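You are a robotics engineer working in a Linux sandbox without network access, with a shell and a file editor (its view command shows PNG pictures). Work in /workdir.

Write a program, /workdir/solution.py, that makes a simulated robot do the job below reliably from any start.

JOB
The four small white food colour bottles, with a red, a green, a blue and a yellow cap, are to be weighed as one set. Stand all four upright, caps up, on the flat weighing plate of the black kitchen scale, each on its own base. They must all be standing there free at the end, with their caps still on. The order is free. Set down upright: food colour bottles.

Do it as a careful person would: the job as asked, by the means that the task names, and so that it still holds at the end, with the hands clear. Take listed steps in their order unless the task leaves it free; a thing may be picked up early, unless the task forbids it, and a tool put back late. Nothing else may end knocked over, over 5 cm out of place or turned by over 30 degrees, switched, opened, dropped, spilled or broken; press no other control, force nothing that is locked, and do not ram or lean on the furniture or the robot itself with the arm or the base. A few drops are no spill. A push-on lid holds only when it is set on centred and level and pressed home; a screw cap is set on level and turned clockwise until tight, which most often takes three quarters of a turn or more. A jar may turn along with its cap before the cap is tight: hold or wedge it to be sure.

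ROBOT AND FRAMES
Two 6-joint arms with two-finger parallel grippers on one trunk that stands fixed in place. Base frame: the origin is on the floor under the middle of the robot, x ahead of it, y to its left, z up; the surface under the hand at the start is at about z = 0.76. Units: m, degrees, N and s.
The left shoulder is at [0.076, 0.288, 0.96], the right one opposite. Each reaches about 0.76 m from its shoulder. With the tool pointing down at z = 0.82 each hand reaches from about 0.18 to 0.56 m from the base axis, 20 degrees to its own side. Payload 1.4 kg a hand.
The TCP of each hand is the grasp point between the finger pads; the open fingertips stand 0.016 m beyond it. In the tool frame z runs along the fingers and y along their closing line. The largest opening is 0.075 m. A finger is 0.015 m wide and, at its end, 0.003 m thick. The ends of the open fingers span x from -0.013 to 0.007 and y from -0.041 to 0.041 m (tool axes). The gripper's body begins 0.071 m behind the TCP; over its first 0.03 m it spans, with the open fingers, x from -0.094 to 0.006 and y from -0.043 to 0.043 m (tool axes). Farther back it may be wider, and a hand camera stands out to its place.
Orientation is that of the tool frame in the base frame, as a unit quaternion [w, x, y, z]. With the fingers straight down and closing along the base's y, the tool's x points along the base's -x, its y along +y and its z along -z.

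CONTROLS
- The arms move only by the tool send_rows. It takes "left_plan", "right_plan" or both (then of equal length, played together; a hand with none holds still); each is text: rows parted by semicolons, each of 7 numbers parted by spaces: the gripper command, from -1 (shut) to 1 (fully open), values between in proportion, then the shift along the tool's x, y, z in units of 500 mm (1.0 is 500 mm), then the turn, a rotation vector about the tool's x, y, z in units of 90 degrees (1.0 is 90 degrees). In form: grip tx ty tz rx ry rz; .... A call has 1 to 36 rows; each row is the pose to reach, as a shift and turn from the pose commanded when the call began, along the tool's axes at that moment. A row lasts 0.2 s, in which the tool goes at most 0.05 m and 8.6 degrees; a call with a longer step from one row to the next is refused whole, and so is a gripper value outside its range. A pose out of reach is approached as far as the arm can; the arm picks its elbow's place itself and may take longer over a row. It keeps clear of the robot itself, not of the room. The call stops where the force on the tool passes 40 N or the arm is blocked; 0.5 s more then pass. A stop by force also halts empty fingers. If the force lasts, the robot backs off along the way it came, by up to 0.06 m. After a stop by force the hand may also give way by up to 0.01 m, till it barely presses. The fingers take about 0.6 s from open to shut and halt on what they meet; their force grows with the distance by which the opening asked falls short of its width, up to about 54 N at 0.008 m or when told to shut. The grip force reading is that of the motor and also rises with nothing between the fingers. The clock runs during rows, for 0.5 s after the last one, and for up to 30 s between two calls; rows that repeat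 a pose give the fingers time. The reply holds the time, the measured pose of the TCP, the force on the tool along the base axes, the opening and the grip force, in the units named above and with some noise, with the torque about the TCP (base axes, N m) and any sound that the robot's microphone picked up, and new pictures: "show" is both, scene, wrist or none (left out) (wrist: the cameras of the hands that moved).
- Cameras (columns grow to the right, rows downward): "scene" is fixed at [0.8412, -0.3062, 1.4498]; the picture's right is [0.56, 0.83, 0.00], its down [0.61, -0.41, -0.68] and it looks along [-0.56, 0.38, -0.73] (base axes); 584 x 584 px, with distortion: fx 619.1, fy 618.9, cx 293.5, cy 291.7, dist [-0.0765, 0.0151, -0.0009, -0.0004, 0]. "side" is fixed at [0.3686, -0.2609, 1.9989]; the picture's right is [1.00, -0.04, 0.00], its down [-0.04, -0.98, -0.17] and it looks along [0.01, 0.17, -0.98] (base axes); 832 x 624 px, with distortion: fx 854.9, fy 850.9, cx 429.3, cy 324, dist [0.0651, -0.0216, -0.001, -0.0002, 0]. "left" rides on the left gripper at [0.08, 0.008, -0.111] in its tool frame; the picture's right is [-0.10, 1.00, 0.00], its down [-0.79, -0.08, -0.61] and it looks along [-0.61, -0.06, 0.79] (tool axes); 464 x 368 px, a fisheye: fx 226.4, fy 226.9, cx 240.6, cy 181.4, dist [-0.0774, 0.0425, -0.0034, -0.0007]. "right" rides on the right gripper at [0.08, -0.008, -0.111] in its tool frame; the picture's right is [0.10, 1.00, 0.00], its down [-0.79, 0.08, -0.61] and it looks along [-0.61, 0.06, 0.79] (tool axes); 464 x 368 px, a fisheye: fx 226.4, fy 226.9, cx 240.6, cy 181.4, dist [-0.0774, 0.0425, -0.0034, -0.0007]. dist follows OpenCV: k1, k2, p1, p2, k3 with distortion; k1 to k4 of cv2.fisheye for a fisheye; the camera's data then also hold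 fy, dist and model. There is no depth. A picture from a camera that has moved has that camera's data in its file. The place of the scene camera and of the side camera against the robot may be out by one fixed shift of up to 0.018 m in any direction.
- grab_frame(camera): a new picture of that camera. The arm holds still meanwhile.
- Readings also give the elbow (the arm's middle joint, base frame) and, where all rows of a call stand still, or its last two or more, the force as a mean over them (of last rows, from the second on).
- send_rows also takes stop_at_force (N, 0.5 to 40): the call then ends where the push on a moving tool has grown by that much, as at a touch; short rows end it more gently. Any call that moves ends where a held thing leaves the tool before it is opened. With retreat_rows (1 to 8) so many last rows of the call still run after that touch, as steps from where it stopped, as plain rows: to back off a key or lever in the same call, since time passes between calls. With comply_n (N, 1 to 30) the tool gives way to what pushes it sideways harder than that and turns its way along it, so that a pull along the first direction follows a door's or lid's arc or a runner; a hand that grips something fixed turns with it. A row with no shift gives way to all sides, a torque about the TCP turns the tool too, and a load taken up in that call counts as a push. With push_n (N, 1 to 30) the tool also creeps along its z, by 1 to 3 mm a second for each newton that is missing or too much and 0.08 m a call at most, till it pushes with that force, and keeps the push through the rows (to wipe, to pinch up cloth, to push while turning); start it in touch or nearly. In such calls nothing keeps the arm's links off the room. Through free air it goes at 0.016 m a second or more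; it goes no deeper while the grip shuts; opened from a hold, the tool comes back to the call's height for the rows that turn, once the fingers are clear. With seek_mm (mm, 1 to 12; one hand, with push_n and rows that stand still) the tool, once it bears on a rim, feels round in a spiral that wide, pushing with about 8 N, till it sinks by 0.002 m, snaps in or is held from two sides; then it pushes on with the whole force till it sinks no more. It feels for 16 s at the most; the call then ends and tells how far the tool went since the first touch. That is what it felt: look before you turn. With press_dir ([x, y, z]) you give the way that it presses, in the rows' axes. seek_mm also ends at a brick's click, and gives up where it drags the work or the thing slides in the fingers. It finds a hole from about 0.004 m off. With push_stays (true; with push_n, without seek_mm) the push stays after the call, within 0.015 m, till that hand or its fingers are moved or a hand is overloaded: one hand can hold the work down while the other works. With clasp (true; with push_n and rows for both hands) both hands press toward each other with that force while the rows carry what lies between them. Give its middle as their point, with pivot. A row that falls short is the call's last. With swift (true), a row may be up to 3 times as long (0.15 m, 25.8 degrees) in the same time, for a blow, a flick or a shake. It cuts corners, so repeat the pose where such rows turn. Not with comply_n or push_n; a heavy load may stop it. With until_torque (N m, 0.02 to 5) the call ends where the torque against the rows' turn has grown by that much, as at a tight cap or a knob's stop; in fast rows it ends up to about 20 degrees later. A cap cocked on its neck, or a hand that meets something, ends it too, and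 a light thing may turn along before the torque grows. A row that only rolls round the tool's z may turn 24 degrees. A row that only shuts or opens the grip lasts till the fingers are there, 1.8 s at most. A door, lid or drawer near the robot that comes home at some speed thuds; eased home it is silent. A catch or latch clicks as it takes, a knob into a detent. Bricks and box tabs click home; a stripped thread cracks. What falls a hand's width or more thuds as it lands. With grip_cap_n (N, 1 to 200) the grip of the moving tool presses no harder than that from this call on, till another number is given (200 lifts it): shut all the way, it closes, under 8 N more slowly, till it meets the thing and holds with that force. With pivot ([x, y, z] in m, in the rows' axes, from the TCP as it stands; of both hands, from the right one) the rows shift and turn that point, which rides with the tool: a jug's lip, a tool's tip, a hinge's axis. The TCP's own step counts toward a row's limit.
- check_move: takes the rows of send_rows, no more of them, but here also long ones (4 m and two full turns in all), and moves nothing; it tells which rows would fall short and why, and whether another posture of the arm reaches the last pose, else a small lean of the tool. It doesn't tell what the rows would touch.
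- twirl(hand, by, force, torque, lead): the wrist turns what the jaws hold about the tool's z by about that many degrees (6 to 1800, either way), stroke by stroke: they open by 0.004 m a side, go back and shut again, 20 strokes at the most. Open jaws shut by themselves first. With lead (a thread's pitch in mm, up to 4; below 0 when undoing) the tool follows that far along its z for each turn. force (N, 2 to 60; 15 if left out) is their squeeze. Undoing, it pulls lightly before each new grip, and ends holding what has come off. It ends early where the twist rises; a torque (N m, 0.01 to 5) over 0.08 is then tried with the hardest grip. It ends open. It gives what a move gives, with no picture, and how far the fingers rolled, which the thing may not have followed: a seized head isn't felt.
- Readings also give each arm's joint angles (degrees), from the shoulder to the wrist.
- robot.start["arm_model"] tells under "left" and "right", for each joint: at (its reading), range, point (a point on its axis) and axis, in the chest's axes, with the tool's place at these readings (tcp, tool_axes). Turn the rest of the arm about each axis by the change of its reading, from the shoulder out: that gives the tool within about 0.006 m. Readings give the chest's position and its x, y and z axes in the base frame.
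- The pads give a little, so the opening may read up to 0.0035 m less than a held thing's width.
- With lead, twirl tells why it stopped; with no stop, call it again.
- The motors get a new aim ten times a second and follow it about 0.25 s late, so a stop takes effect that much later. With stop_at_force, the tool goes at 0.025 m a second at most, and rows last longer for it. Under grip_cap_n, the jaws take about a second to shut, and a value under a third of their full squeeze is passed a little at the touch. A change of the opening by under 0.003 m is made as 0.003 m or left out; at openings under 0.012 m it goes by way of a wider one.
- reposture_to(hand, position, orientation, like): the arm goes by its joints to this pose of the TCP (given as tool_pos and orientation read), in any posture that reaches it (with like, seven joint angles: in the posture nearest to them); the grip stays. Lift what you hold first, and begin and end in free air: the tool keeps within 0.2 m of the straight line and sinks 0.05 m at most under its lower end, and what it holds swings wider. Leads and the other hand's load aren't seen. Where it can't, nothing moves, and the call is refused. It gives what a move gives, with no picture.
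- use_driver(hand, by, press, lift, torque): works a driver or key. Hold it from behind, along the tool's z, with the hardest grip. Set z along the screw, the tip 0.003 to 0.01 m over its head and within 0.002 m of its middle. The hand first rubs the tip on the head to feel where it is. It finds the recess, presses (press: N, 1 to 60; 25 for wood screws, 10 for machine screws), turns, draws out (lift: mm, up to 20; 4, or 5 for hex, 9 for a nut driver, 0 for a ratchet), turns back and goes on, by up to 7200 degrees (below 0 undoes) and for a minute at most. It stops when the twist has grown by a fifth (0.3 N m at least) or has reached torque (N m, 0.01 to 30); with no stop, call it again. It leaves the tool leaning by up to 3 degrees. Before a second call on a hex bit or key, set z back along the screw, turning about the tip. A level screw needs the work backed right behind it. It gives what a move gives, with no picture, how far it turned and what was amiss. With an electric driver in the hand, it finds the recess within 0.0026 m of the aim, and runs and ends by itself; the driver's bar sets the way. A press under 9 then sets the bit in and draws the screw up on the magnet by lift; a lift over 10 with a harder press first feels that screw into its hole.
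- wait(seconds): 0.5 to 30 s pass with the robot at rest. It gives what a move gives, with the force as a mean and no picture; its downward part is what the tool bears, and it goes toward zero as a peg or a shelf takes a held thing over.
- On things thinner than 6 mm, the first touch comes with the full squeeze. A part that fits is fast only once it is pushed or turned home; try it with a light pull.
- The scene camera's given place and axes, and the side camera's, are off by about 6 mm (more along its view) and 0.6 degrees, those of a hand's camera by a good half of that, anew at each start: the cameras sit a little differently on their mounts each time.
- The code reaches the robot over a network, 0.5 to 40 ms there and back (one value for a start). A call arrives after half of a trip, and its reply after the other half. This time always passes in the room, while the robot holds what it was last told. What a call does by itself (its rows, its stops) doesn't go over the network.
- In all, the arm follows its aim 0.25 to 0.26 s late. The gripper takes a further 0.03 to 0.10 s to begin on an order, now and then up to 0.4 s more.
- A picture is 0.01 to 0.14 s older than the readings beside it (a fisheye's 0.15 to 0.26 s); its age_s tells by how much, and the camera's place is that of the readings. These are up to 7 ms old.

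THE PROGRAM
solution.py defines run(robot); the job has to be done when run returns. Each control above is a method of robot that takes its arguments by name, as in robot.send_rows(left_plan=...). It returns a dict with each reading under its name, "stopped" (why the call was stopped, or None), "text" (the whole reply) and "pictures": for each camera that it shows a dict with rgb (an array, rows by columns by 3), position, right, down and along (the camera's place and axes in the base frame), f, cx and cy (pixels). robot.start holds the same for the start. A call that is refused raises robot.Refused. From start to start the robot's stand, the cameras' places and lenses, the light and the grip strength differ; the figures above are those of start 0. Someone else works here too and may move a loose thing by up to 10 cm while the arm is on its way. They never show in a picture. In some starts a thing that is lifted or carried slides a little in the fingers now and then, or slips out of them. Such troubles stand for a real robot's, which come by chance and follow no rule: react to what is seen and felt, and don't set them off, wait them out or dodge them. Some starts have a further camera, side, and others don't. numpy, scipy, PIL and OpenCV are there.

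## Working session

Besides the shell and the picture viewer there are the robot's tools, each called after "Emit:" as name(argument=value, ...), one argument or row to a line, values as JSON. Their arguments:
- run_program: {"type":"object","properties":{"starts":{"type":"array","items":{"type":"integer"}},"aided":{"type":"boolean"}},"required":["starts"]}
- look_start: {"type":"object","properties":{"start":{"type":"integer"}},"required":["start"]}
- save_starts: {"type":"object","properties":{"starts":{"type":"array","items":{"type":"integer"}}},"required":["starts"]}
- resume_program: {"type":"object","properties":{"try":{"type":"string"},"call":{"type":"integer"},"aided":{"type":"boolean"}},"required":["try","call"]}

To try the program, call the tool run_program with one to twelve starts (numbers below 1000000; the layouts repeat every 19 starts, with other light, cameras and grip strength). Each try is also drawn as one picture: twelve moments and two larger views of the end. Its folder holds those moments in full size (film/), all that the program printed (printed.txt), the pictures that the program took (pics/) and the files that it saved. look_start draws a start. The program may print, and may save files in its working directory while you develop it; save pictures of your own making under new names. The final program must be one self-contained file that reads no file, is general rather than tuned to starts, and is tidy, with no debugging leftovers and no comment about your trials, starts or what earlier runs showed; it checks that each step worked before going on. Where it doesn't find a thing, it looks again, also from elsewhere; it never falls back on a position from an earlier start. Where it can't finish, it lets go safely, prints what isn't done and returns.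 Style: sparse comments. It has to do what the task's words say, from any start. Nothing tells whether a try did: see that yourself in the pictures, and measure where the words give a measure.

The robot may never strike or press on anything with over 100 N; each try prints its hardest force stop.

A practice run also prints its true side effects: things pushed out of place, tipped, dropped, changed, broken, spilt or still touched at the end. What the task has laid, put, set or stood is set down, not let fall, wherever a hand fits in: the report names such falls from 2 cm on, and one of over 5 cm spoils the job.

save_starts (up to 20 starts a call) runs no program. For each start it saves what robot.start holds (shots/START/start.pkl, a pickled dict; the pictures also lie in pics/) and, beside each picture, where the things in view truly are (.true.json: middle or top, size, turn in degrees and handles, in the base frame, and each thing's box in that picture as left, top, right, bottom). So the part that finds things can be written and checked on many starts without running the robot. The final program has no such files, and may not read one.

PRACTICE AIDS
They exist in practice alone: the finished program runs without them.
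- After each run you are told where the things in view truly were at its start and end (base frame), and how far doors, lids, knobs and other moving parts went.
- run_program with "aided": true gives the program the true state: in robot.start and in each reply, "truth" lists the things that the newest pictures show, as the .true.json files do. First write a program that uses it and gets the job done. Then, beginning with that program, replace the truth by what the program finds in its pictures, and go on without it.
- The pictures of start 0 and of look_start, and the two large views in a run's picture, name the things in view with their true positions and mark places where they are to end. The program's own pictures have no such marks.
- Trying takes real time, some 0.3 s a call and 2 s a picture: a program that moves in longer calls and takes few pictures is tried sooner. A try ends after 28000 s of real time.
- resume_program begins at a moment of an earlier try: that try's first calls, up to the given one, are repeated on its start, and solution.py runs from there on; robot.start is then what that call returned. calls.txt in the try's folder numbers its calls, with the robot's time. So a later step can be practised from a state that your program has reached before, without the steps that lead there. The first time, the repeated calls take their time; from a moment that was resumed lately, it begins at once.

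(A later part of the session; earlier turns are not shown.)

```bash
cd /workdir && cat src/e_job.py
```

```text
# ---------------------------------------------------------------- the job

ROUNDS = 20
EMPTY, FULL_GRIP = 0.008, (0.026, 0.038)  # finger openings: on nothing, and on a bottle's body
SEARCH_PLACES = np.array([(x, y, TABLE_Z) for y in (0, -0.3, 0.3) for x in (0.55, 0.3)])


@dataclass
class Load:
    """A bottle in the fingers: how it was gripped (in the tool's axes) and how far it has slid since."""
    colour: str
    gripped: Bottle
    first_band: np.ndarray
    slide: float = 0.0
    loose: bool = False

    @property
    def held(self):
        return self.gripped.moved(self.slide * self.gripped.axis)


def watch_pose(hand, point, height=0.2):
    """A pose from which the hand's camera overlooks the point."""
    base = hand.linkage.base
    outward = (point - base) * LEVEL
    radius = np.clip(norm(outward) - 0.1, 0.21, 0.41)
    return Pose(np.r_[base[:2], TABLE_Z + height] + radius * unit(outward), tool_axes(unit(outward), 0.05))


def rest_pose(hand):
    return Pose(hand.linkage.base + (0.18, 0.04 * np.sign(hand.linkage.base[1]), 0.06), tool_axes(heading(0.0), 0.45))


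def look_pose(hand, grasp):
    return grasp.moved(LOOK_BACK * backing(grasp) + hand.offset)


def alike(first, second, distance, turn):
    return norm(first.p - second.p) < distance and norm(turn_between(first, second)) < turn


class Job:
    def __init__(self, robot):
        self.robot = robot
        self.hands = [Hand(robot, side) for side in ('left', 'right')]
        self.main = self.hands[1]
        self.table = Table(self.hands)
        self.fixed = [camera for camera in ('scene', 'side') if camera in robot.start['pictures']]
        self.shifts = {}  # what brings a fixed camera into the main hand's frame
        self.calibrated = False
        self.plate_offset = np.zeros(3)
        self.seen = set()
        self.placed = set()
        self.searches, self.clearings = 3, 3

    # ------------------------------------------------------------ looking

    def view(self, camera):
        picture = self.robot.grab_frame(camera=camera)['pictures'][camera]
        owner = next((hand for hand in self.hands if hand.side == camera), None)
        if owner:
            view = View(picture, owner.pose.R @ owner.camera_shift, owner.pose.p)
        else:
            view = View(picture, self.shifts.get(camera, 0.0))
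        for hand in self.hands:
            centres, radii = hand.spheres()
            if hand is owner:
                view.hide(centres[:GRIPPER_SPHERES], radii[:GRIPPER_SPHERES], 0.004)
            else:
                view.hide(centres, radii, 0.02)
        return view

    def nearest_hand(self, point):
        return min(self.hands, key=lambda hand: norm(point - hand.linkage.base))

    def viewpoints(self, places):
        """Take a hand's camera over each place in turn."""
        for place in places:
            hand = self.nearest_hand(place)
            self.travel(hand, watch_pose(hand, place))
            yield self.view(hand.side)

    def locate_scale(self):
        for hand in self.hands:
            self.park(hand)
        for view in itertools.chain(map(self.view, self.fixed), self.viewpoints(SEARCH_PLACES)):
            self.table.scale = find_scale(view)
            if self.table.scale is not None:
                self.main = self.nearest_hand(self.table.scale.top)
                return True
        return False

    def spot_bottles(self, view, sightings, trust=1.0):
        for colour in HUES.keys() - {hand.load.colour for hand in self.hands if hand.load}:
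            for found in find_bottles(view, colour):
                bottle = self.table.in_sight(view, found)
                if view.tcp is not None:
                    bottle.score -= 0.1 + 2 * max(norm((bottle.middle - view.tcp)[:2]) - 0.25, 0)
                bottle.score = SURE_BOTTLE + trust * (bottle.score - SURE_BOTTLE)
                if bottle.score > (sightings[colour].score if colour in sightings else SURE_BOTTLE):
                    sightings[colour] = bottle

    def survey(self, hand_view=None, calibrate=False):
        """Bring the map up to date. With `calibrate`, the scale is known and corrects each camera once."""
        table, sightings = self.table, {}
        views = [hand_view] if hand_view else []
        for view in views:
            self.spot_bottles(view, sightings)
        for camera in self.fixed:
            view = self.view(camera)
            within = 0.014 if camera in self.shifts else 0.045
            scale = track_scale(view, table.scale, within)
            if scale and calibrate and camera not in self.shifts:
                self.shifts[camera] = table.scale.top - scale.top
                view.eye += self.shifts[camera]
            elif scale and not scale.near(table.scale, within):
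                table.scale = scale
            self.spot_bottles(view, sightings, trust=1.0 if camera in self.shifts else 0.3)
            views.append(view)
            sure = sum(bottle.score > 0.7 for bottle in sightings.values())
            if scale and sure + sum(hand.load is not None for hand in self.hands) == len(HUES):
                break
        table.bottles.update(sightings)
        self.seen.update(sightings)
        return views

    def take_stock(self):
        """Look down on the scale with the main hand, and hunt for any bottle that doesn't show."""
        hand, table = self.main, self.table
        for height in (0.2, 0.25):
            self.travel(hand, watch_pose(hand, table.scale.top, height))
            view = self.view(hand.side)
            for bottle in table.bottles.values():
                view.hide(*bottle.spheres(), 0.01)
            scale = find_scale(view, table.scale)
            if scale:
                if not self.calibrated:
                    table.scale, self.calibrated = facing(view, scale), True
                elif scale.score > SURE_MOVE and not scale.near(table.scale, 0.015):
                    table.scale = scale
                view.eye += table.scale.top - scale.top
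                break
        self.seen = set()
        table.chart(self.survey(view, calibrate=scale is not None))
        missing = HUES.keys() - self.seen
        if missing:
            places = [table.bottles[colour].middle for colour in missing if colour in table.bottles]
            if self.searches:
                self.searches -= 1
                places += [*SEARCH_PLACES]
            for view in self.viewpoints(places):
                self.survey(view)
                if self.seen == HUES.keys():
                    break
        table.bottles = {colour: table.bottles[colour] for colour in HUES if colour in self.seen}

    def sight(self, hand, colour, within):
        """Find a bottle from close by, in the frame of the hand's own readings."""
        table = self.table
        known = table.bottles[colour]
        for found in find_bottles(self.view(hand.side), colour):
            bottle = found.squared()
            if bottle.score > SURE_BOTTLE and norm(bottle.middle - hand.offset - known.middle) < within:
                if bottle.near(known, 0.045):
                    hand.offset = bottle.middle - known.middle
                table.bottles[colour] = table.rested(bottle.moved(-hand.offset))
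                hand.offset = bottle.middle - table.bottles[colour].middle
                return True
        return False

    def align(self, hand, goal):
        """Measure the scale again from just over the goal, where the arm's errors are those that count."""
        view, scale = self.view(hand.side), self.table.scale
        view.eye, view.tcp = view.eye - hand.offset * UP, view.tcp - hand.offset * UP
        for colour, bottle in self.table.bottles.items():
            if colour == hand.load.colour:
                bottle = hand.pose.carry(hand.load.held).moved(-hand.offset)
            view.hide(*bottle.moved(hand.offset * LEVEL).spheres(), 0.006)
        expected = scale.moved(hand.offset * LEVEL)
        fit = track_scale(view, expected, 0.028)
        if fit and fit.near(expected, 0.028):
            self.plate_offset = (fit.world(scale.local(goal.foot)) - goal.foot) * LEVEL
            hand.offset = self.plate_offset + hand.offset * UP
        elif fit:
            self.table.scale = fit.moved(-hand.offset * LEVEL)

    # ------------------------------------------------------------ moving

    def go(self, hand, goal, opening):
        hand.opening = opening
        for _ in range(2):
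            if alike(hand.aim, goal, 0.003, 0.02) or hand.follow(self.table.route(hand, goal, opening)):
                return True
            hand.shift(0.03 * UP)
        return False

    def park(self, hand):
        self.go(hand, rest_pose(hand), OPEN)

    def travel(self, hand, goal, opening=OPEN):
        for other in self.hands:
            if other is not hand:
                self.park(other)
        return self.go(hand, goal, opening)

    def withdraw(self, hand):
        way = backing(hand.pose)
        if not hand.shift(0.06 * way):
            hand.shift(0.04 * UP)
        hand.shift(0.04 * way + 0.03 * UP, BRISK)

    # ------------------------------------------------------------ picking up

    def approach(self, transfer):
        """Come to a look from close by, following the bottle if it isn't where it was."""
        hand, colour = transfer.hand, transfer.colour
        for _ in range(4):
            if not self.travel(hand, look_pose(hand, transfer.grasp), transfer.opening):
                return None
            self.survey()
            sighted = self.sight(hand, colour, 0.16)
            transfer = self.table.best_transfer(hand, colour, transfer.goals, like=transfer.grasp)
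            if transfer.cost >= BLOCKED:
                return None
            if alike(hand.pose, look_pose(hand, transfer.grasp), 0.04, 0.2):
                return transfer if sighted else None
        return None

    def note_load(self, hand, colour, held):
        band = find_band(self.view(hand.side), colour, hand.pose, held)
        if band is not None:
            # The bottle is midway between the fingers, so any sideways offset in the picture is the camera's.
            hand.camera_shift = hand.camera_shift - band * ACROSS
        hand.load = Load(colour, held, band)

    def pick(self, transfer):
        hand, colour, grasp = transfer.hand, transfer.colour, transfer.grasp
        way = backing(grasp)
        hand.opening = transfer.opening
        stations = [grasp.moved(distance * way + hand.offset) for distance in (0.8 * LOOK_BACK, NEAR_BACK)]
        if hand.follow(stations, STEADY) and self.sight(hand, colour, 0.022):
            bottle = self.table.bottles[colour].moved(hand.offset)
            poses = holds(transfer.held, bottle, hand.linkage.base)[0]
            closest = poses[norm(turn_between(grasp, poses)).argmin()]
            if alike(closest, grasp, 0.06, 0.3) and hand.servo(closest):
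                self.placed.discard(colour)
                hand.set_opening(0.0)
                if FULL_GRIP[0] < hand.width < FULL_GRIP[1]:
                    self.note_load(hand, colour, hand.pose.relative(bottle).centred())
                    return True
                hand.set_opening(transfer.opening)
        self.withdraw(hand)
        return False

    # ------------------------------------------------------------ carrying and setting down

    def load_is_firm(self, hand):
        """Check the grip by its width and in the picture. False if the bottle has shifted or gone."""
        load = hand.load
        if hand.width < EMPTY:
            hand.load = None
            return False
        on_body = hand.width > FULL_GRIP[0]
        band = find_band(self.view(hand.side), load.colour, hand.pose, load.gripped)
        if band is not None and load.first_band is not None:
            slide = dot(band - load.first_band, load.gripped.axis)
        else:
            slide = load.slide if on_body else -dot(load.gripped.at(CAP_MID), load.gripped.axis)
        if abs(slide - load.slide) < 0.005 and (on_body or load.loose):
            return True
        load.slide, load.loose = slide, not on_body or abs(slide) > 0.012
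        return False

    def choose_hold(self, hand, goals):
        """Where to set the load down: at one of the goals, or else on the nearest flat place."""
        table, load = self.table, hand.load
        hold = Hold()
        if goals and not load.loose:
            hold = table.best_hold(hand, load.colour, load.held, goals(), AJAR, hand.pose)
        if hold.cost >= BLOCKED:
            refuges = table.refuges(load.colour, hand.pose.carry(load.held).moved(-hand.offset))
            hold = table.best_hold(hand, load.colour, load.held, refuges, AJAR, hand.pose)
        return hold if hold.cost < BLOCKED else None

    def carry(self, hand, hold):
        """Bring the load over its goal. False if the grip or the scene has changed on the way."""
        table, load = self.table, hand.load
        if load.loose and norm((hold.pose.p + hand.offset - hand.pose.p) * LEVEL) < 0.012:
            return True
        on_plate = table.scale.plate_margin(hold.goal) > 0
        if on_plate and not load.loose:
            hand.offset = self.plate_offset + hand.offset * UP
        hover = hold.pose.moved((CARRY_Z - hold.goal.lowest) * UP)
        path = trace([hand.aim, *table.route(hand, hover.moved(hand.offset), hand.width, load.colour, load.held)], STEADY)
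        for leg in np.array_split(np.arange(len(path.p)), len(path.p) // 9 + 1):
            moved = hand.play(path[leg])
            if not (self.load_is_firm(hand) and moved):
                return False
        if not load.loose:
            scale = table.scale
            self.survey()
            if on_plate and table.scale is scale:
                self.align(hand, hold.goal)
            if table.scale is not scale or table.bottle_gap(*hold.goal.spheres(), load.colour) < 0.005:
                return False
        return hand.servo(hover.moved(hand.offset), axes=LEVEL)

    def set_down(self, hand, pose):
        """Lower the load until it stands, which should be at about this pose; let go and draw back."""
        touched = hand.lower_to(pose)
        load, hand.load = hand.load, None
        if hand.width < EMPTY:
            return self.recover(hand, load.colour)
        self.table.bottles[load.colour] = self.table.rested(hand.pose.carry(load.held).moved(-hand.offset))
        if touched:
            self.placed.add(load.colour)
        hand.set_opening(AJAR)
        self.withdraw(hand)

    def deliver(self, hand, goals=None):
        colour = hand.load.colour
        for attempt in range(8):
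            if hand.load is None:
                break
            hold = self.choose_hold(hand, goals if attempt < 6 else None)
            if hold is None:
                break
            if self.carry(hand, hold):
                return self.set_down(hand, hold.pose.moved(hand.offset))
        if hand.load is None:
            return self.recover(hand, colour)
        bottle = hand.pose.carry(hand.load.held).moved(-hand.offset)
        self.set_down(hand, hand.pose.moved((self.table.scale.level(bottle.middle) - bottle.lowest) * UP))

    def recover(self, hand, colour):
        """Leave a bottle that has slipped out straight upward, before the fingers open."""
        hand.load = None
        self.table.bottles[colour] = self.table.rested(Bottle(hand.pose.p - hand.offset, UP))
        hand.shift(0.08 * UP)

    def transfer(self, transfer):
        transfer = self.approach(transfer)
        if transfer and self.pick(transfer):
            hand, colour = transfer.hand, transfer.colour
            bottle = self.table.bottles[colour]
            hand.servo(hand.pose.moved((CARRY_Z - bottle.lowest) * UP), tolerance=0.008, axes=UP)
            self.load_is_firm(hand)
            if hand.load is None:
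                self.recover(hand, colour)
            else:
                self.deliver(hand, transfer.goals)

    # ------------------------------------------------------------ deciding

    def stands(self, colour):
        bottle = self.table.bottles.get(colour)
        return bottle is not None and bottle.upright and self.table.scale.plate_margin(bottle) > 0

    def pending(self):
        return [colour for colour in self.table.bottles if not (self.stands(colour) and colour in self.placed)]

    def options(self, colour):
        """Ways to get a bottle on, with their handicaps: to the plate, or first to a handier place."""
        table, main = self.table, self.main
        bottle = table.bottles[colour]
        if bottle.upright:
            yield 0, main, functools.partial(table.slots, main, colour)
        if not (bottle.upright and (self.stands(colour) or table.handy(main, bottle.foot))):
            for hand in self.hands:
                yield 3 + 0.3 * (hand is not main), hand, functools.partial(table.spots, main, colour)
        if not bottle.upright:
            for hand in self.hands:
                yield 5.5, hand, functools.partial(table.spots, main, colour, lying=True)

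    def plan(self, colour):
        best = Transfer()
        for handicap, hand, goals in self.options(colour):
            if handicap < best.cost:
                transfer = self.table.best_transfer(hand, colour, goals)
                transfer.cost += handicap
                best = min(best, transfer, key=lambda each: each.cost)
        return best

    def make_room(self, colour):
        """A transfer that takes the nearest neighbour of a hemmed-in bottle out of the way."""
        bottles = self.table.bottles
        gaps = {other: norm(bottles[other].middle - bottles[colour].middle) for other in bottles if other != colour}
        for other in sorted(gaps, key=gaps.get):
            if gaps[other] < 0.12 and bottles[other].upright and self.clearings and not self.stands(colour):
                transfer = self.table.best_transfer(self.main, other, functools.partial(self.table.spots, self.main, other))
                if transfer.cost < BLOCKED:
                    self.clearings -= 1
                    return transfer
        return None

    def next_transfer(self):
        """Fallen bottles come first, then those on the scale, then the rest from the farthest on."""
        def urgency(colour):
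            bottle = self.table.bottles[colour]
            return bottle.upright, self.table.scale.edge_distance(bottle.foot) > 0, -bottle.foot[0]

        best = Transfer()
        for colour in sorted(self.pending(), key=urgency):
            transfer = self.plan(colour)
            if transfer.cost < 10:
                return transfer
            if not self.table.bottles[colour].upright and (clearing := self.make_room(colour)):
                return clearing
            best = min(best, transfer, key=lambda each: each.cost)
        if best.cost < BLOCKED:
            return best
        return next(filter(None, map(self.make_room, self.pending())), None)

    def work(self):
        if not self.locate_scale():
            return
        self.take_stock()
        for _ in range(ROUNDS):
            transfer = self.next_transfer()
            if transfer is None:
                self.park(self.main)
                self.survey()
                transfer = self.next_transfer()
                if transfer is None:
                    return
            self.transfer(transfer)
            self.take_stock()

    def finish(self):
        for hand in self.hands:
            if hand.load:
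                self.deliver(hand)
            self.park(hand)


def run(robot):
    job = Job(robot)
    for step in (job.work, job.finish):
        try:
            step()
        except robot.Refused as refusal:
            print(f'A move was refused: {refusal}')
    undone = [colour for colour in HUES if not job.stands(colour)]
    if job.table.scale is None:
        print('Not done: the kitchen scale was not found.')
    elif undone:
        print(f'Not done: not standing on the weighing plate: {", ".join(undone)}.')
    else:
        print('Done: all four bottles stand on the weighing plate.')
```

```bash
cd /workdir && cat src/b_vision.py
```

```text
# ---------------------------------------------------------------- seeing

SURE_BOTTLE, SURE_BAND, SURE_SCALE, SURE_MOVE = 0.55, 0.45, 0.6, 0.75
CELL = 0.01
GRID = np.stack(np.meshgrid(np.arange(0.1, 0.9, CELL), np.arange(-0.7, 0.7, CELL), [TABLE_Z], indexing='ij'), -1)[:, :, 0]


class View:
    """A picture with its camera model. `hidden` marks what the robot itself covers."""

    def __init__(self, picture, shift=0.0, tcp=None):
        self.rgb = np.asarray(picture['rgb'], np.float32)[..., :3]
        self.eye = np.asarray(picture['position'], float) + shift
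        self.axes = np.array([picture['right'], picture['down'], picture['along']], float)
        self.focal = np.array([picture['f'], picture.get('fy', picture['f'])], float)
        self.centre = np.array([picture['cx'], picture['cy']], float)
        self.dist = np.asarray(picture.get('dist', np.zeros(5)), float)
        self.fisheye = picture.get('model') == 'fisheye'
        self.tcp = tcp
        self.hidden = np.zeros(self.rgb.shape[:2], np.uint8)
        if self.fisheye:
            rows, cols = np.indices(self.hidden.shape)
            self.hidden[np.hypot(cols - self.centre[0], rows - self.centre[1]) > self.focal[0]] = 1

    def project(self, points):
        p = (points - self.eye) @ self.axes.T
        k = self.dist
        if self.fisheye:
            r = norm(p[..., :2]) + 1e-12
            t = np.minimum(np.arctan2(r, p[..., 2]), 1.6)
            t2 = t * t
            xy = p[..., :2] * (t * (1 + t2 * (k[0] + t2 * (k[1] + t2 * (k[2] + t2 * k[3])))) / r)[..., None]
        else:
            x, y = np.moveaxis(np.clip(p[..., :2] / np.maximum(p[..., 2:], 1e-3), -1.2, 1.2), -1, 0)
            r2 = x * x + y * y
            gain = 1 + r2 * (k[0] + r2 * (k[1] + r2 * k[4]))
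            xy = np.stack([x * gain + 2 * k[2] * x * y + k[3] * (r2 + 2 * x * x),
                           y * gain + 2 * k[3] * x * y + k[2] * (r2 + 2 * y * y)], -1)
        return xy * self.focal + self.centre

    def ray(self, pixel):
        xy = ((np.asarray(pixel, float) - self.centre) / self.focal).reshape(1, 1, 2)
        undo = cv2.fisheye.undistortPoints if self.fisheye else cv2.undistortPoints
        return unit(np.append(undo(xy, np.eye(3), self.dist), 1) @ self.axes)

    def slide_to(self, point, z):
        """The point of the same line of sight that lies at height z."""
        sight = point - self.eye
        return self.eye + sight * (z - self.eye[2]) / min(sight[2], -1e-3)

    def hide(self, centres, radii, margin):
        radii = radii + margin
        ranges = norm(centres - self.eye)
        ahead = ((centres - self.eye) @ self.axes[2] > 0) & (ranges > radii + 0.01)
        sizes = self.focal[0] * radii / np.maximum(ranges, 1e-3)
        for (u, v), size in zip(self.project(centres[ahead]), sizes[ahead]):
            cv2.circle(self.hidden, (int(u), int(v)), int(size + 1), 1, -1)

    def shows(self, pixels):
        return sample(self.hidden, pixels, outside=1, order=0) == 0

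    def tint(self, colour):
        """Per pixel: a field that is linear across the colour's edges, and the colour's share."""
        r, g, b = np.moveaxis(self.rgb, -1, 0)
        chroma = (r - (g + b) / 2 + 0.866j * (g - b)) * np.exp(-1j * np.radians(HUES[colour]))
        amount = chroma.real - 0.8 * np.abs(chroma.imag)
        value = self.rgb.max(-1)
        return amount - 0.15 * value, np.clip((amount / (value + 12) - 0.13) / 0.15, 0, 1)


def sample(image, pixels, outside=0.0, order=1):
    return ndimage.map_coordinates(image, [pixels[..., 1], pixels[..., 0]], order=order, cval=outside)


def fit_outline(view, field, outline, prior, count, reaches, least_step, masked=False):
    """Fit the parameters of `outline` to the places where `field` falls off outward.

    outline(x) gives the points, the same nudged along the edge, and nudged outward.
    prior(x) gives residuals in standard deviations. Returns x, which points matched, which show.
    """
    x = np.zeros(count)
    for reach in reaches:
        pixels, ahead, beyond = view.project(outline(x))
        normals = unit((ahead - pixels)[:, ::-1] * [1, -1])
        normals *= np.sign(dot(normals, beyond - pixels))[:, None]
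        steps = np.arange(-reach - 1, reach + 1.01, 0.5)
        lines = pixels[:, None] + steps[:, None] * normals[:, None]
        profile = sample(field, lines, outside=np.nan)
        if masked:
            profile[~view.shows(lines)] = np.nan
        fall = profile[:, :-4] - profile[:, 4:]
        shown = np.isfinite(fall[:, fall.shape[1] // 2])
        fall = np.nan_to_num(fall)
        steps = steps[2:-2]
        peak = np.argmax(fall * (1 - 0.4 * np.abs(steps) / reach), 1).clip(1, len(steps) - 2)
        before, best, after = (fall[np.arange(len(peak)), peak + d] for d in (-1, 0, 1))
        offsets = steps[peak] + np.clip(0.25 * (after - before) / np.maximum(2 * best - before - after, 1e-6), -0.5, 0.5)
        found = shown & (best > least_step)
        nudges = x + 1e-4 * np.eye(count)
        slopes = np.array([dot(view.project(outline(n)[0]) - pixels, normals) for n in nudges]).T / 1e-4
        pull = prior(x)
        pull_slopes = np.array([prior(n) - pull for n in nudges]).T / 1e-4
        noise = max(0.6, reach / 4)
        change = np.zeros(count)
        for spread in (4, 2, 1.5, 1.5):
            weight = found / np.hypot(1, (offsets - slopes @ change) / (spread * noise)) ** 2 / noise
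            change = np.linalg.lstsq(np.vstack([slopes * weight[:, None], pull_slopes]),
                                     np.r_[offsets * weight, -pull], rcond=None)[0]
        x = x + change
    return x, found & (np.abs(offsets - slopes @ change) < reaches[-1] - 0.6), shown


def marks(radius, angles, heights, face=0):
    """Points on a bottle as (radius, angle from the side facing the camera, height, face).

    face 1 or -1: on the near or far side when seen from above the cap, swapped from below.
    """
    return np.array([(radius, np.radians(a), h, face) for a in angles for h in np.atleast_1d(heights)])


def edge_marks(points, along, outward):
    return np.stack([points, points + (*along, 0), points + (*outward, 0)])


ARC = (-66, -48, -30, -10, 10, 30, 48, 66)
ROUND, LENGTHWISE = (0, 0.02, 0), (0, 0, 1e-3)
BOTTLE_EDGES = np.hstack([
    edge_marks(marks(CAP_R, (-86, 86), (0.073, 0.076, 0.079, 0.082)), LENGTHWISE, (1e-3, 0, 0)),
    edge_marks(marks(CAP_R - 0.0005, ARC[1:-1], HEIGHT, -1), ROUND, (1e-3, 0, 1e-3)),
    edge_marks(marks(BODY_R, (-85, 85), (0.046, 0.0475, 0.049)), LENGTHWISE, (1e-3, 0, 0)),
    edge_marks(marks(BODY_R, ARC, BAND_TOP), ROUND, (0, 0, 1e-3)),
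    edge_marks(marks(BODY_R, ARC, BAND_LOW), ROUND, (0, 0, -1e-3))])
CAP_PATCH = np.vstack([marks(0.007, (-90, 0, 90), (0.074, 0.082), 1), marks(0.007, (-45, 0, 45), 0.084, -1)])
BY_CAP_PATCH = np.vstack([marks(0.0135, (-90, 90), (0.074, 0.079, 0.084)), marks(0.013, (-50, 0, 50), 0.089, -1)])
SHOULDER_PATCH = marks(0.015, (-50, -25, 0, 25, 50), 0.058)
BAND_PATCH = marks(BODY_R, ARC, (BAND_LOW + BAND_TOP) / 2)
WIDE_BAND_PATCH = marks(BODY_R, np.linspace(-75, 75, 9), np.linspace(BAND_LOW + 0.001, BAND_TOP - 0.001, 3))
BY_BAND_PATCH = marks(BODY_R, ARC, (BAND_LOW - 0.003, BAND_TOP + 0.003))
LABEL_PATCH = np.vstack([marks(BODY_R, ARC[1:-1], 0.038), marks(0.021, (-90, 90), 0.047)])


def on_bottle(points, foot, axis, eye):
    foot, axis = foot[..., None, :], axis[..., None, :]
    sight = eye - foot - CAP_MID * axis
    rise = dot(sight, axis)[..., None]
    front = unit(sight - rise * axis)
    radius, angle, height, face = np.moveaxis(points[..., None], -2, 0)
    flip = np.where(face == 0, 1, face * np.sign(rise))
    return foot + height * axis + radius * (np.cos(angle) * flip * front + np.sin(angle) * np.cross(axis, front))


def bottle_scores(view, tint, foot, axis):
    """How well a coloured cap, a white shoulder and a coloured band show at these poses (0 to 1)."""
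    def means(patch):
        pixels = view.project(on_bottle(patch, foot, axis, view.eye))
        return [sample(image, pixels).mean(-1) for image in tint]

    cap, by_cap, shoulder, band, label = map(means, (CAP_PATCH, BY_CAP_PATCH, SHOULDER_PATCH, BAND_PATCH, LABEL_PATCH))
    white = (shoulder[0] + label[0]) / 2
    contrast = (band[0] - white) / np.maximum(cap[0] - white, 10)
    sight = foot + BAND_TOP * axis - view.eye
    thickness = (BAND_TOP - BAND_LOW) * view.focal[0] * norm(np.cross(sight, axis)) / dot(sight, sight)
    banded = np.clip((contrast + 0.06) / (np.clip(0.2 * thickness - 0.2, 0, 0.8) + 0.1), 0, 1)
    return np.clip(cap[1] - 0.7 * by_cap[1], 0, 1) * (1 - np.maximum(shoulder[1], label[1])) * (0.25 + 0.75 * banded)


def refine_bottle(view, tint, guess):
    """Fit a bottle's pose. A hand's camera may be off by more than a fixed one, in height and in tilt."""
    height, lean = (0.003, 0.01) if view.tcp is None else (0.03, 0.05)
    spread = np.r_[0.03, 0.03, height, (lean, lean, lean) if guess.upright else (0.2, 0.2, 0.05)]
    across = np.linalg.svd(guess.axis[None])[2][1:]

    def pose(x):
        axis = unit(guess.axis + x[3:] @ across)
        return guess.middle + x[:3] - HEIGHT / 2 * axis, axis

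    size = view.focal[0] / norm(guess.middle - view.eye)
    reaches = np.maximum(np.array([0.003, 0.003, 0.002, 0.001]) * size, 2).round()
    x = fit_outline(view, tint[0], lambda x: on_bottle(BOTTLE_EDGES, *pose(x), view.eye),
                    lambda x: np.r_[x[:3], x[3:] @ across] / spread, 5, reaches, 6)[0]
    return Bottle(*pose(x), float(bottle_scores(view, tint, *pose(x))))


def find_band(view, colour, tool, held):
    """How far the held bottle's coloured band shows along the bottle and across the fingers from its place, or None."""
    slides, offsets = np.meshgrid(np.arange(-0.06, 0.014, 0.001), np.arange(-0.008, 0.0085, 0.001))
    shifts = np.outer(slides, held.axis) + np.outer(offsets, ACROSS)
    share, feet = view.tint(colour)[1], tool.world(held.foot + shifts)
    band, beside = (sample(share, view.project(on_bottle(patch, feet, tool.R @ held.axis, view.eye))).mean(-1)
                    for patch in (WIDE_BAND_PATCH, BY_BAND_PATCH))
    scores = band - beside
    if scores.max() < SURE_BAND:
        return None
    return np.average(shifts, 0, np.maximum(scores - 0.9 * scores.max(), 0))


def cap_spots(view, share):
    """Lines of sight to round spots of the colour, each with the range at which it has a cap's size."""
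    depth = cv2.distanceTransform((cv2.blur(share, (3, 3)) > 0.5).astype(np.uint8), cv2.DIST_L2, cv2.DIST_MASK_PRECISE)
    peaks, count = ndimage.label((depth > 2) & (depth >= cv2.dilate(depth, np.ones((7, 7))) - 0.3))
    for index, box in enumerate(ndimage.find_objects(peaks), 1):
        rows, cols = np.nonzero(peaks[box] == index)
        pixel = cols.mean() + box[1].start, rows.mean() + box[0].start
        yield view.ray(pixel), view.focal[0] * CAP_R / depth[box].max()


def find_bottles(view, colour):
    """The bottles of this colour that stand or lie at table height in the view, best first."""
    tint = view.tint(colour)
    axes = np.vstack([UP, heading(np.radians(np.arange(0, 360, 12)))])
    levels = TABLE_Z + np.where(axes[:, 2] > 0, CAP_MID, BODY_R)
    found = []
    for ray, reach in cap_spots(view, tint[1]):
        if view.tcp is None:
            ranges = (levels[:, None] + SCALE_HEIGHT / 2 - view.eye[2]) / min(ray[2], -0.01)
            likely = np.abs(np.log(ranges / reach)) < 0.45
        else:
            ranges = np.tile(reach * np.geomspace(0.66, 1.25, 12), (len(axes), 1))
            likely = np.abs(view.eye[2] + ranges * ray[2] - levels[:, None] - SCALE_HEIGHT / 2) < 0.025 + 0.11 * ranges
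            likely &= ranges < 0.5
        caps = view.eye + ranges[..., None] * ray
        likely &= (caps[..., 0] > 0.1) & (norm(caps[..., :2]) < 0.95)
        for family in (axes[:, 2] > 0, axes[:, 2] == 0):
            which, step = np.nonzero(likely & family[:, None])
            if not len(which):
                continue
            lifts = np.array([-0.002, 0.001, 0.004, 0.007])[:, None, None]
            feet = caps[which, step] + (lifts - CAP_MID) * axes[which]
            scores = bottle_scores(view, tint, feet, axes[which])
            lift, best = np.unravel_index(scores.argmax(), scores.shape)
            if scores.max() > 0.2:
                found.append(refine_bottle(view, tint, Bottle(feet[lift, best], axes[which[best]])))
    return sorted(found, key=lambda bottle: -bottle.score)


def scale_rim(spacing=0.01):
    """Points round the scale's top and their outward directions, in its own axes."""
    inner = SCALE_HALF - SCALE_CORNER
    points, normals = [], []
    for quarter, signs in enumerate(((1, 1), (-1, 1), (-1, -1), (1, -1))):
        corner = inner * signs
        for out in heading(np.radians(90 * quarter + np.array([15, 45, 75])))[:, :2]:
            points.append(corner + SCALE_CORNER * out)
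            normals.append(out)
        out, along = heading(np.radians(90 * quarter + np.array([90, 180])))[:, :2]
        for step in np.arange(spacing / 2, 2 * abs(inner @ along), spacing):
            points.append(corner + SCALE_CORNER * out + step * along)
            normals.append(out)
    return np.array(points), np.array(normals)


RIM, RIM_OUT = scale_rim()


def facing(view, scale):
    """The scale, turned end for end if its light display shows at the far end."""
    grid = np.array(list(itertools.product((-0.6, 0, 0.6), np.linspace(-0.8, 0.8, 7)))) * DISPLAY_HALF
    patches = DISPLAY_MID + grid + np.array([[[0, 0]], [[2.2 * DISPLAY_HALF[0], 0]]])
    contrasts = []
    for sign in (1, -1):
        pixels = view.project(scale.world(sign * patches))
        display, beside = np.percentile(sample(view.rgb[..., 1], pixels), 65, axis=1)
        contrasts.append((display - beside) / 255 if view.shows(pixels).mean() > 0.8 else 0)
    return Scale(scale.top, scale.yaw + np.pi * (contrasts[1] > contrasts[0] + 0.15), scale.score)


def refine_scale(view, guess):
    """Fit the rim. Also gives the tilt and the height by which a hand's camera turns out to be off."""
    on_hand = view.tcp is not None
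    pivot = view.tcp if on_hand else view.eye
    nearer = UP if on_hand else unit(view.eye - guess.top)
    spread = np.array([0.03, 0.03, 0.012, 0.06, 0.06, 0.2] if on_hand else [0.03, 0.03, 0.02, 2e-4, 2e-4, 0.2])
    size = view.focal[0] / norm(guess.top - view.eye)
    reaches = np.maximum(np.array([0.016, 0.012, 0.008, 0.006, 0.006]) * size, 3).round()
    # Wipe out the lettering, and let the step up to the table outweigh reflections in the glass.
    grey = ndimage.grey_opening(view.rgb.mean(-1), 2 * int(0.004 * size) + 1)
    darkness = -np.minimum(grey / np.percentile(grey[view.hidden == 0], 80), 1) ** 2

    def fit(top):
        def outline(x):
            scale = Scale(top + x[:3] * LEVEL + x[2] * nearer, guess.yaw + x[5])
            rim, out = scale.world(RIM), RIM_OUT @ scale.axes
            # Where the rim faces the camera, the dark side wall lies under it.
            rim = rim - np.where(dot(view.eye - rim, out) > 0, 0.7 * SCALE_HEIGHT, 0)[:, None] * UP
            points = np.stack([rim, rim + 1e-3 * np.cross(UP, out), rim + 1e-3 * out])
            return pivot + (points - pivot) @ Rotation.from_rotvec([x[3], x[4], 0]).as_matrix()

        x, matched, shown = fit_outline(view, darkness, outline, lambda x: x / spread, 6, reaches, 0.1, masked=True)
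        score = matched.sum() / (0.75 * shown.sum() + 0.25 * len(shown))
        return Scale(top + x[:3] * LEVEL, guess.yaw + x[5], score), Rotation.from_rotvec([x[3], x[4], 0]), x[2]

    nudges = np.vstack([np.zeros(3), 0.012 * guess.axes, -0.012 * guess.axes])[:5 if on_hand else 1]
    return max(map(fit, guess.top + nudges), key=lambda result: result[0].score)


def find_scale(view, near=None):
    """The scale as a dark slab of the right outline, or None. Finding it also levels a hand camera's view."""
    cell = 0.005
    middle, span = (np.array([0.5, 0.0]), (0.5, 0.7)) if near is None else (near.top[:2], (0.28, 0.28))
    xs, ys = (middle[i] + np.arange(-span[i], span[i], cell) for i in (0, 1))
    pixels = view.project(np.stack(np.meshgrid(xs, ys, [PLATE_Z], indexing='ij'), -1)[:, :, 0])
    shown = view.shows(pixels)
    if shown.sum() < 500:
        return None
    grey = sample(view.rgb.mean(-1), pixels)
    light = np.where(shown, np.clip(4 * grey / np.percentile(grey[shown], 85) - 2.3, -1, 1), 0).astype(np.float32)
    offsets = np.stack(np.meshgrid(*[np.arange(-32, 33) * cell] * 2, [0], indexing='ij'), -1)[:, :, 0]
    peaks = []
    for yaw in np.radians(np.arange(-90, 90, 5)):
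        rim = Scale(np.zeros(3), yaw).edge_distance(offsets)
        inside, outside = (rim < -0.002) & (rim > -0.022), (rim > 0.004) & (rim < 0.024)
        kernel = np.float32(outside / outside.sum() - inside / inside.sum())
        match = cv2.filter2D(light, -1, kernel, borderType=cv2.BORDER_CONSTANT)
        i, j = np.unravel_index(match.argmax(), match.shape)
        peaks.append(Scale(np.array([xs[i], ys[j], PLATE_Z]), yaw, match[i, j]))
    guess = max(peaks, key=lambda peak: peak.score)
    if guess.score < 0.5:
        return None
    if np.cos(guess.yaw - (bearing(guess.top) if near is None else near.yaw)) < 0:
        guess.yaw += np.pi
    scale, tilt, rise = refine_scale(view, guess)
    if scale.score < SURE_SCALE:
        return None
    if view.tcp is not None:
        view.eye, view.axes = view.tcp + tilt.apply(view.eye - view.tcp) - rise * UP, tilt.apply(view.axes)
    return scale


def track_scale(view, known, within):
    """The scale as fitted near its known place, or elsewhere if the view leaves no doubt; else None."""
    fit = refine_scale(view, known)[0]
    if fit.score > SURE_SCALE and fit.near(known, within):
        return fit
    fit = find_scale(view, known)
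    return fit if fit and (fit.score > SURE_MOVE or fit.near(known, within)) else None


def bare_cells(view, scale):
    """Which cells of the table's grid show at all, and which have the colour found round the scale."""
    pixels = view.project(GRID)
    shown = view.shows(pixels) & (view.eye[2] - TABLE_Z > 0.4 * norm(GRID - view.eye))
    ring = shown & (np.abs(scale.edge_distance(GRID) - 0.055) < 0.03)
    if ring.sum() < 50:
        return ring & False, ring & False
    colours = np.stack([sample(plane, pixels) for plane in cv2.split(cv2.blur(view.rgb, (3, 3)))], -1)
    ratios = colours / np.maximum(np.median(colours[ring], 0), 1)
    return shown, shown & (np.ptp(ratios, axis=-1) < 0.1) & (np.abs(ratios.mean(-1) - 0.95) < 0.33)
```

```bash
cd /workdir && cat tools/cov.py tools/pre_knock.py tools/tail.py build.sh tools/ed.py; ls runs tools
```

```text
import os
os.environ['OMP_NUM_THREADS']=os.environ['OPENBLAS_NUM_THREADS']='1'
from lib import *
import lib,multiprocessing as mp,collections
RUNS=['011_start22','011_start24','011_start23']
def setup(run):
    R=Replay(run);j=R.job;views=[]
    for s in R:
        if s.n>8: break
        if s.cam and s.name=='grab_frame' and s.n>=4:
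            v=j.view(s.cam);sc=Scale(np.r_[s.true('kitchen scale')[:2],PLATE_Z],0.);f=find_scale(v,sc)
            if f: v.eye=v.eye+sc.top-f.top
            views.append(v)
    t=j.table;t.scale=sc;t.bottles={c:Bottle(np.r_[R.true(c)[:2],TABLE_Z],UP) for c in HUES};t.chart(views)
    return R.start,sc,dict(t.bottles),t.to_clutter,t.bare_within
def scenario(i):
    rng=np.random.default_rng(i);start,sc,src,cl,bare=S[i%3]
    j=Job(types.SimpleNamespace(start=start));t=j.table;t.scale=sc;t.to_clutter,t.bare_within=cl,bare
    slots=[sc.world(PLATE_MID+.035*np.array(s)) for s in((1,-1),(1,1),(-1,-1),(-1,1))]
    order=(['blue','yellow'] if rng.random()<.5 else ['yellow','blue'])+['green','red']
    while True:
        k=rng.integers(4);c=order[k]
        t.bottles={o:(Bottle(slots[n],UP) if n<k else src[o]) for n,o in enumerate(order)};j.placed=set(order[:k])
        p=src[c].foot+(slots[k]-src[c].foot)*(0 if rng.random()<.55 else rng.random())
        a=rng.uniform(-np.pi,np.pi);ax=heading(a);mid=p+ax*rng.uniform(.035,.06)+rng.normal(0,.012,3)*LEVEL
        b=t.rested(Bottle(mid-.043*ax,ax));ce,ra=b.spheres();e=sc.edge_distance(ce)
        if t.bottle_gap(ce,ra,c)>0 and((e-ra).min()>-.002 or e[:3].max()<0): break
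    t.bottles[c]=b;return j,c,rng
def pose_hands(j,active=None):
    for h in j.hands: h.pose=h.aim=watch_pose(h,j.table.scale.top) if h is j.main and active is None else rest_pose(h)
def one(i):
    j,c,rng=scenario(i);t=j.table;b=t.bottles[c];steps=[];offs={h.side:rng.normal(0,.007,3) for h in j.hands};t0=time.process_time()
    for r in range(14):
        pose_hands(j);tr=j.next_transfer()
        if tr is None: break
        h=tr.hand;h.offset=offs[h.side];pose_hands(j,h)
        t2=t.best_transfer(h,tr.colour,tr.goals,like=tr.grasp)
        if t2.cost>=BLOCKED: steps.append('X');continue
        hold=t.best_hold(h,tr.colour,t2.held,tr.goals(),AJAR,t2.grasp)
        steps.append(f"{tr.colour[0]}{h.side[0].upper()}{np.degrees(np.arctan2(-t2.held.axis[0],-t2.held.axis[2])):.0f}{'' if hold.goal.upright else 'L'}:{t2.cost:.0f}")
        g=hold.goal if hold.goal.upright else t.rested(hold.pose.carry(t2.held))
        t.bottles[tr.colour]=g;j.placed.add(tr.colour)
        if all(x.upright for x in t.bottles.values()): break
    ok=all(x.upright for x in t.bottles.values())
    return i,ok,c,mm(b.middle),round(np.degrees(bearing(b.axis))),steps,time.process_time()-t0
if not os.path.exists('/tmp/cov.pkl'): pickle.dump([(a,vars(b),{k:vars(v) for k,v in c.items()},d,e) for a,b,c,d,e in map(setup,RUNS)],open('/tmp/cov.pkl','wb'))
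S=[(a,Scale(**b),{k:Bottle(**v) for k,v in c.items()},d,e) for a,b,c,d,e in pickle.load(open('/tmp/cov.pkl','rb'))]
if __name__=='__main__':
    N=int(sys.argv[1])
    with mp.Pool(os.cpu_count()) as p: res=p.map(one,range(N),1)
    pickle.dump(res,open('/tmp/covres.pkl','wb'))
    print('ok',sum(r[1] for r in res),'of',N,'mean steps',np.mean([len(r[5]) for r in res if r[1]]).round(2),'cpu',np.mean([r[6] for r in res]).round(1))
    print({c:f'{sum(r[1] for r in res if r[2]==c)}/{sum(r[2]==c for r in res)}' for c in HUES})
    for r in [r for r in res if not r[1]][:int(sys.argv[2])]: print(r[0],r[2],r[3],r[4],' '.join(r[5][:7]))


def prelude(tap):
    T = {t['name'].split()[0]: np.array(t['centre']) for t in tap.start['truth'] if 'bottle' in t['name']}
    seed = int(abs(tap.start['right_contact_force'][0] * 1000 + tap.start['right_tool_pos'][0] * 1e4 + tap.start['left_tool_pos'][1] * 1e4))
    rng = np.random.default_rng(seed)
    hand = Hand(tap, 'right'); home = hand.aim
    left = Hand(tap, 'left'); left.follow([rest_pose(left)])
    for colour in rng.permutation(list(T))[:1]:
        ang = rng.uniform(-np.pi, np.pi); d = heading(ang); p = T[colour] * LEVEL
        out = unit((p - hand.linkage.base) * LEVEL); r = norm((p - hand.linkage.base) * LEVEL)
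        R = tool_axes(out, np.clip((r - 0.35) * 3.5, 0.2, 0.8))
        tip = R @ np.array([-0.003, 0, 0.012])
        a = Pose(p - 0.045 * d + (TABLE_Z + 0.076) * UP - tip, R)
        hand.opening = 0.0
        hand.follow([Pose(a.p * LEVEL + 0.93 * UP, R), a.moved(0.02 * UP)]); hand.servo(a)
        hand.shift(0.068 * d); hand.shift(0.08 * UP)
        _say('PRELUDE knocked', colour, round(np.degrees(ang)))
    hand.opening = OPEN
    hand.follow([home]); r = tap.wait(seconds=2)
    tap.start = {**tap.start, **{k: v for k, v in r.items() if k not in ('pictures', 'truth')}}


# ======== DEBUG TAIL
import pickle, time
np.set_printoptions(precision=1, suppress=True, linewidth=250)
_LOG, _OUT, _T, _S = [], [], {}, {'n': 0, 'clock': 0.0}
def _say(*a): _OUT.append(f"{_S['n']:3d} {_S['clock']:5.1f} " + ' '.join(str(x) for x in a))
def _mm(v): return np.round(np.asarray(v) * 1000).astype(int)
def _tb(c): return _T.get(c + ' food colour bottle')
def _bs(b): return f"{_mm(b.at(.041))}{'' if b.upright else 'L%d' % np.degrees(bearing(b.axis))}"
class _Tap:
    def __init__(s, robot): s.r = robot; s.start = robot.start; s.Refused = robot.Refused; s.note('start', {}, robot.start)
    def note(s, name, kw, r):
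        _S['clock'] = r.get('clock', _S['clock'])
        _LOG.append((_S['n'], name, kw, {**r, 'pictures': {k: {a: b for a, b in p.items() if a != 'rgb'} for k, p in r.get('pictures', {}).items()}}))
        held = [h.load.colour for h in _S['job'].hands if h.load] if 'job' in _S else []
        for t in r.get('truth', []):
            if 'centre' not in t or t['name'] == 'lid': continue
            v = np.r_[t['centre'], t.get('tilt', 0) / 1000]; n = t['name']
            if n in _T and np.abs(v - _T[n]).max() > 0.006 and n.split()[0] not in held: _say('  !! MOVED', n.split()[0:2], _mm(_T[n]), '->', _mm(v))
            _T[n] = v
        if r.get('stopped') or 'short by' in r.get('text', ''): _say('  !! STOP', r.get('stopped'), [l for l in r['text'].split('\n') if 'short by' in l])
    def __getattr__(s, name):
        def call(**kw):
            r = getattr(s.r, name)(**kw); _S['n'] += 1; s.note(name, kw, r); return r
        return call
def _wrap(cls, name, after):
    f = getattr(cls, name)
    def g(self, *a, **k):
        t0 = time.process_time(); r = f(self, *a, **k); _S['dt'] = time.process_time() - t0
        try: after(self, r, *a, **k)
        except Exception as e: _say('dbg error', name, repr(e))
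        return r
    setattr(cls, name, g)
def _err(c, b): return _mm(b.at(.041) - _tb(c)[:3]) if _tb(c) is not None else _mm(b.at(.041))
def _stock(j, r, *a, **k):
    t = j.table; sc = _T.get('kitchen scale', np.zeros(4))
    _say('stock scale', _mm(t.scale.top - sc[:3])[:2], f'{np.degrees(t.scale.yaw):.0f} s{t.scale.score:.2f}', {c: _mm(s)[:2].tolist() for c, s in j.shifts.items()},
         ' '.join(f"{c[0]}{_err(c, b)[:2]}{'' if b.upright else 'L'}s{b.score:.2f}" + (f'm{t.scale.plate_margin(b)*1000:.0f}' if t.scale.plate_margin(b) > -.04 else '') for c, b in t.bottles.items()))
def _desc(h): return f't{np.degrees(np.arctan2(-h.axis[0], -h.axis[2])):.0f} h{-h.foot @ h.axis * 1000:.0f}'
def _tr(j, r, *a, **k): _say('plan', r and f"{r.colour} {r.hand.side} {r.cost:.2f} {_desc(r.held)} w{r.opening} {r.goals.func.__name__}{r.goals.keywords or ''} {_bs(j.table.bottles[r.colour])}", f"{_S['dt']:.1f}s")
def _sight(j, r, h, c, w): _say(' sight', r, c, 'offset', _mm(h.offset), 'err', _err(c, j.table.bottles[c].moved(h.offset)), _bs(j.table.bottles[c]), f's{j.table.bottles[c].score:.2f}')
def _inhand(h):
    l = h.load
    return f"{_desc(l.held)} err{_err(l.colour, h.pose.carry(l.held))} true z/tilt {_mm(_tb(l.colour)[2:]) if _tb(l.colour) is not None else ''} w{h.width} loose={l.loose} fit{_S.get('fit')}" if l else f'none w{h.width}'
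_fb = find_band
def find_band(*a):
    r = _fb(*a); _S['fit'] = None if r is None else _mm(r); return r
_wrap(Job, 'take_stock', _stock); _wrap(Job, 'next_transfer', _tr); _wrap(Job, 'approach', _tr); _wrap(Job, 'sight', _sight)
_wrap(Job, 'pick', lambda j, r, t: _say(' pick', r, _inhand(t.hand)))
_wrap(Job, 'load_is_firm', lambda j, r, h: _say(' firm', r, _inhand(h)))
_wrap(Job, 'choose_hold', lambda j, r, h, g: _say(' hold', r and f'{r.cost:.2f} {_bs(r.goal)}'))
_wrap(Table, 'route', lambda t, r, h, g, o, c=None, held=None: (len(r) > 2 or norm(r[0].p - (h.aim.p + g.p) / 2) > .01) and _say(' route', [_mm(s.p).tolist() for s in [h.aim] + r]))
def _touch(h, r, d):
    z = [(x[3][h.side + '_tool_pos'][2]) for x in _LOG[-12:] if h.side + '_tool_pos' in x[3]][-8:]
    _say(' touch', r, 'off', _mm(h.pose.p - d.p), 'dz', np.diff(z) * 1000, _inhand(h))
_wrap(Hand, 'lower_to', _touch)
def _sd(j, r, h, z):
    sc = _T.get('kitchen scale')
    if sc is not None: _say(' down', {c[0]: _mm(_tb(c) - sc - [.018, 0, 0, 0])[[0, 1, 3]].tolist() for c in j.placed if _tb(c) is not None})
_wrap(Job, 'set_down', _sd)
_ts = track_scale
def track_scale(view, known, within):
    r = _ts(view, known, within); _S['ts'] = r and f'{_mm(r.top - known.top)[:2]} s{r.score:.2f}'
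    if r and not r.near(known, within): _say('  !! SCALE', 'hand' if view.tcp is not None else 'fixed', _S['ts'], round(np.degrees(r.yaw)))
    if r is None and view.tcp is not None: _say('  !! NOALIGN')
    return r
_wrap(Job, 'align', lambda j, r, h, g: _say(' align', _mm(h.offset), _S['ts']))
_init = Job.__init__
def _i(self, robot): _init(self, robot); _S['job'] = self
Job.__init__ = _i
_run = run
def run(robot):
    try:
        tap = _Tap(robot)
        if 'prelude' in globals(): prelude(tap)
        _run(tap)
    finally:
        open('debug.txt', 'w').write('\n'.join(_OUT) + '\n'); pickle.dump(_LOG, open('log.pkl', 'wb'))
#!/bin/bash
# usage: build.sh [extra tail files]
cd /workdir; cat src/a_head.py src/b_vision.py src/c_arm.py src/d_plan.py src/e_job.py "$@" > solution.py; python3 -c "exec(open('solution.py').read())" && wc -l solution.py
def sub(p,a,b):
    p='src/'+{'a':'a_head','b':'b_vision','c':'c_arm','d':'d_plan','e':'e_job'}[p]+'.py'
    s=open(p).read();assert s.count(a)==1,(p,a,s.count(a));open(p,'w').write(s.replace(a,b))
def cut(p,a,z,b):
    p='src/'+{'a':'a_head','b':'b_vision','c':'c_arm','d':'d_plan','e':'e_job'}[p]+'.py'
    s=open(p).read();assert s.count(a)==1,(p,a,s.count(a));i=s.index(a);j=s.index(z,i+1);open(p,'w').write(s[:i]+b+s[j:])
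runs:
003_start0
004_start1
004_start2
004_start3
004_start4
004_start5
004_start6
005_start0
006_start0
007_start0
008_start0
008_start1
008_start3
008_start7
008_start8
008_start9
009_start10
009_start11
009_start12
009_start13
009_start14
009_start15
009_start16
009_start17
009_start18
009_start19
009_start20
009_start21
010_start0
010_start10
010_start16
010_start2
010_start21
010_start4
011_start2
011_start22
011_start23
011_start24
011_start25
011_start26
011_start27
011_start28
011_start29
011_start30
011_start31
011_start32

tools:
camlib.py
cov.py
data.py
ed.py
exp1.py
exp2.py
exp3.py
explib.py
lib.py
mont.py
pic.py
pre_knock.py
rect.py
rep.py
summ.py
tail.py
tb.py
th1.py
th2.py
tp1.py
tp2.py
ts1.py
ts2.py
ts3.py
tt.py
tv1.py
tv2.py
tv3.py
tv4.py
```

```bash
cd /workdir && ./build.sh && cp solution.py /workdir/clean_v1.py
```

```text
1363 solution.py
```

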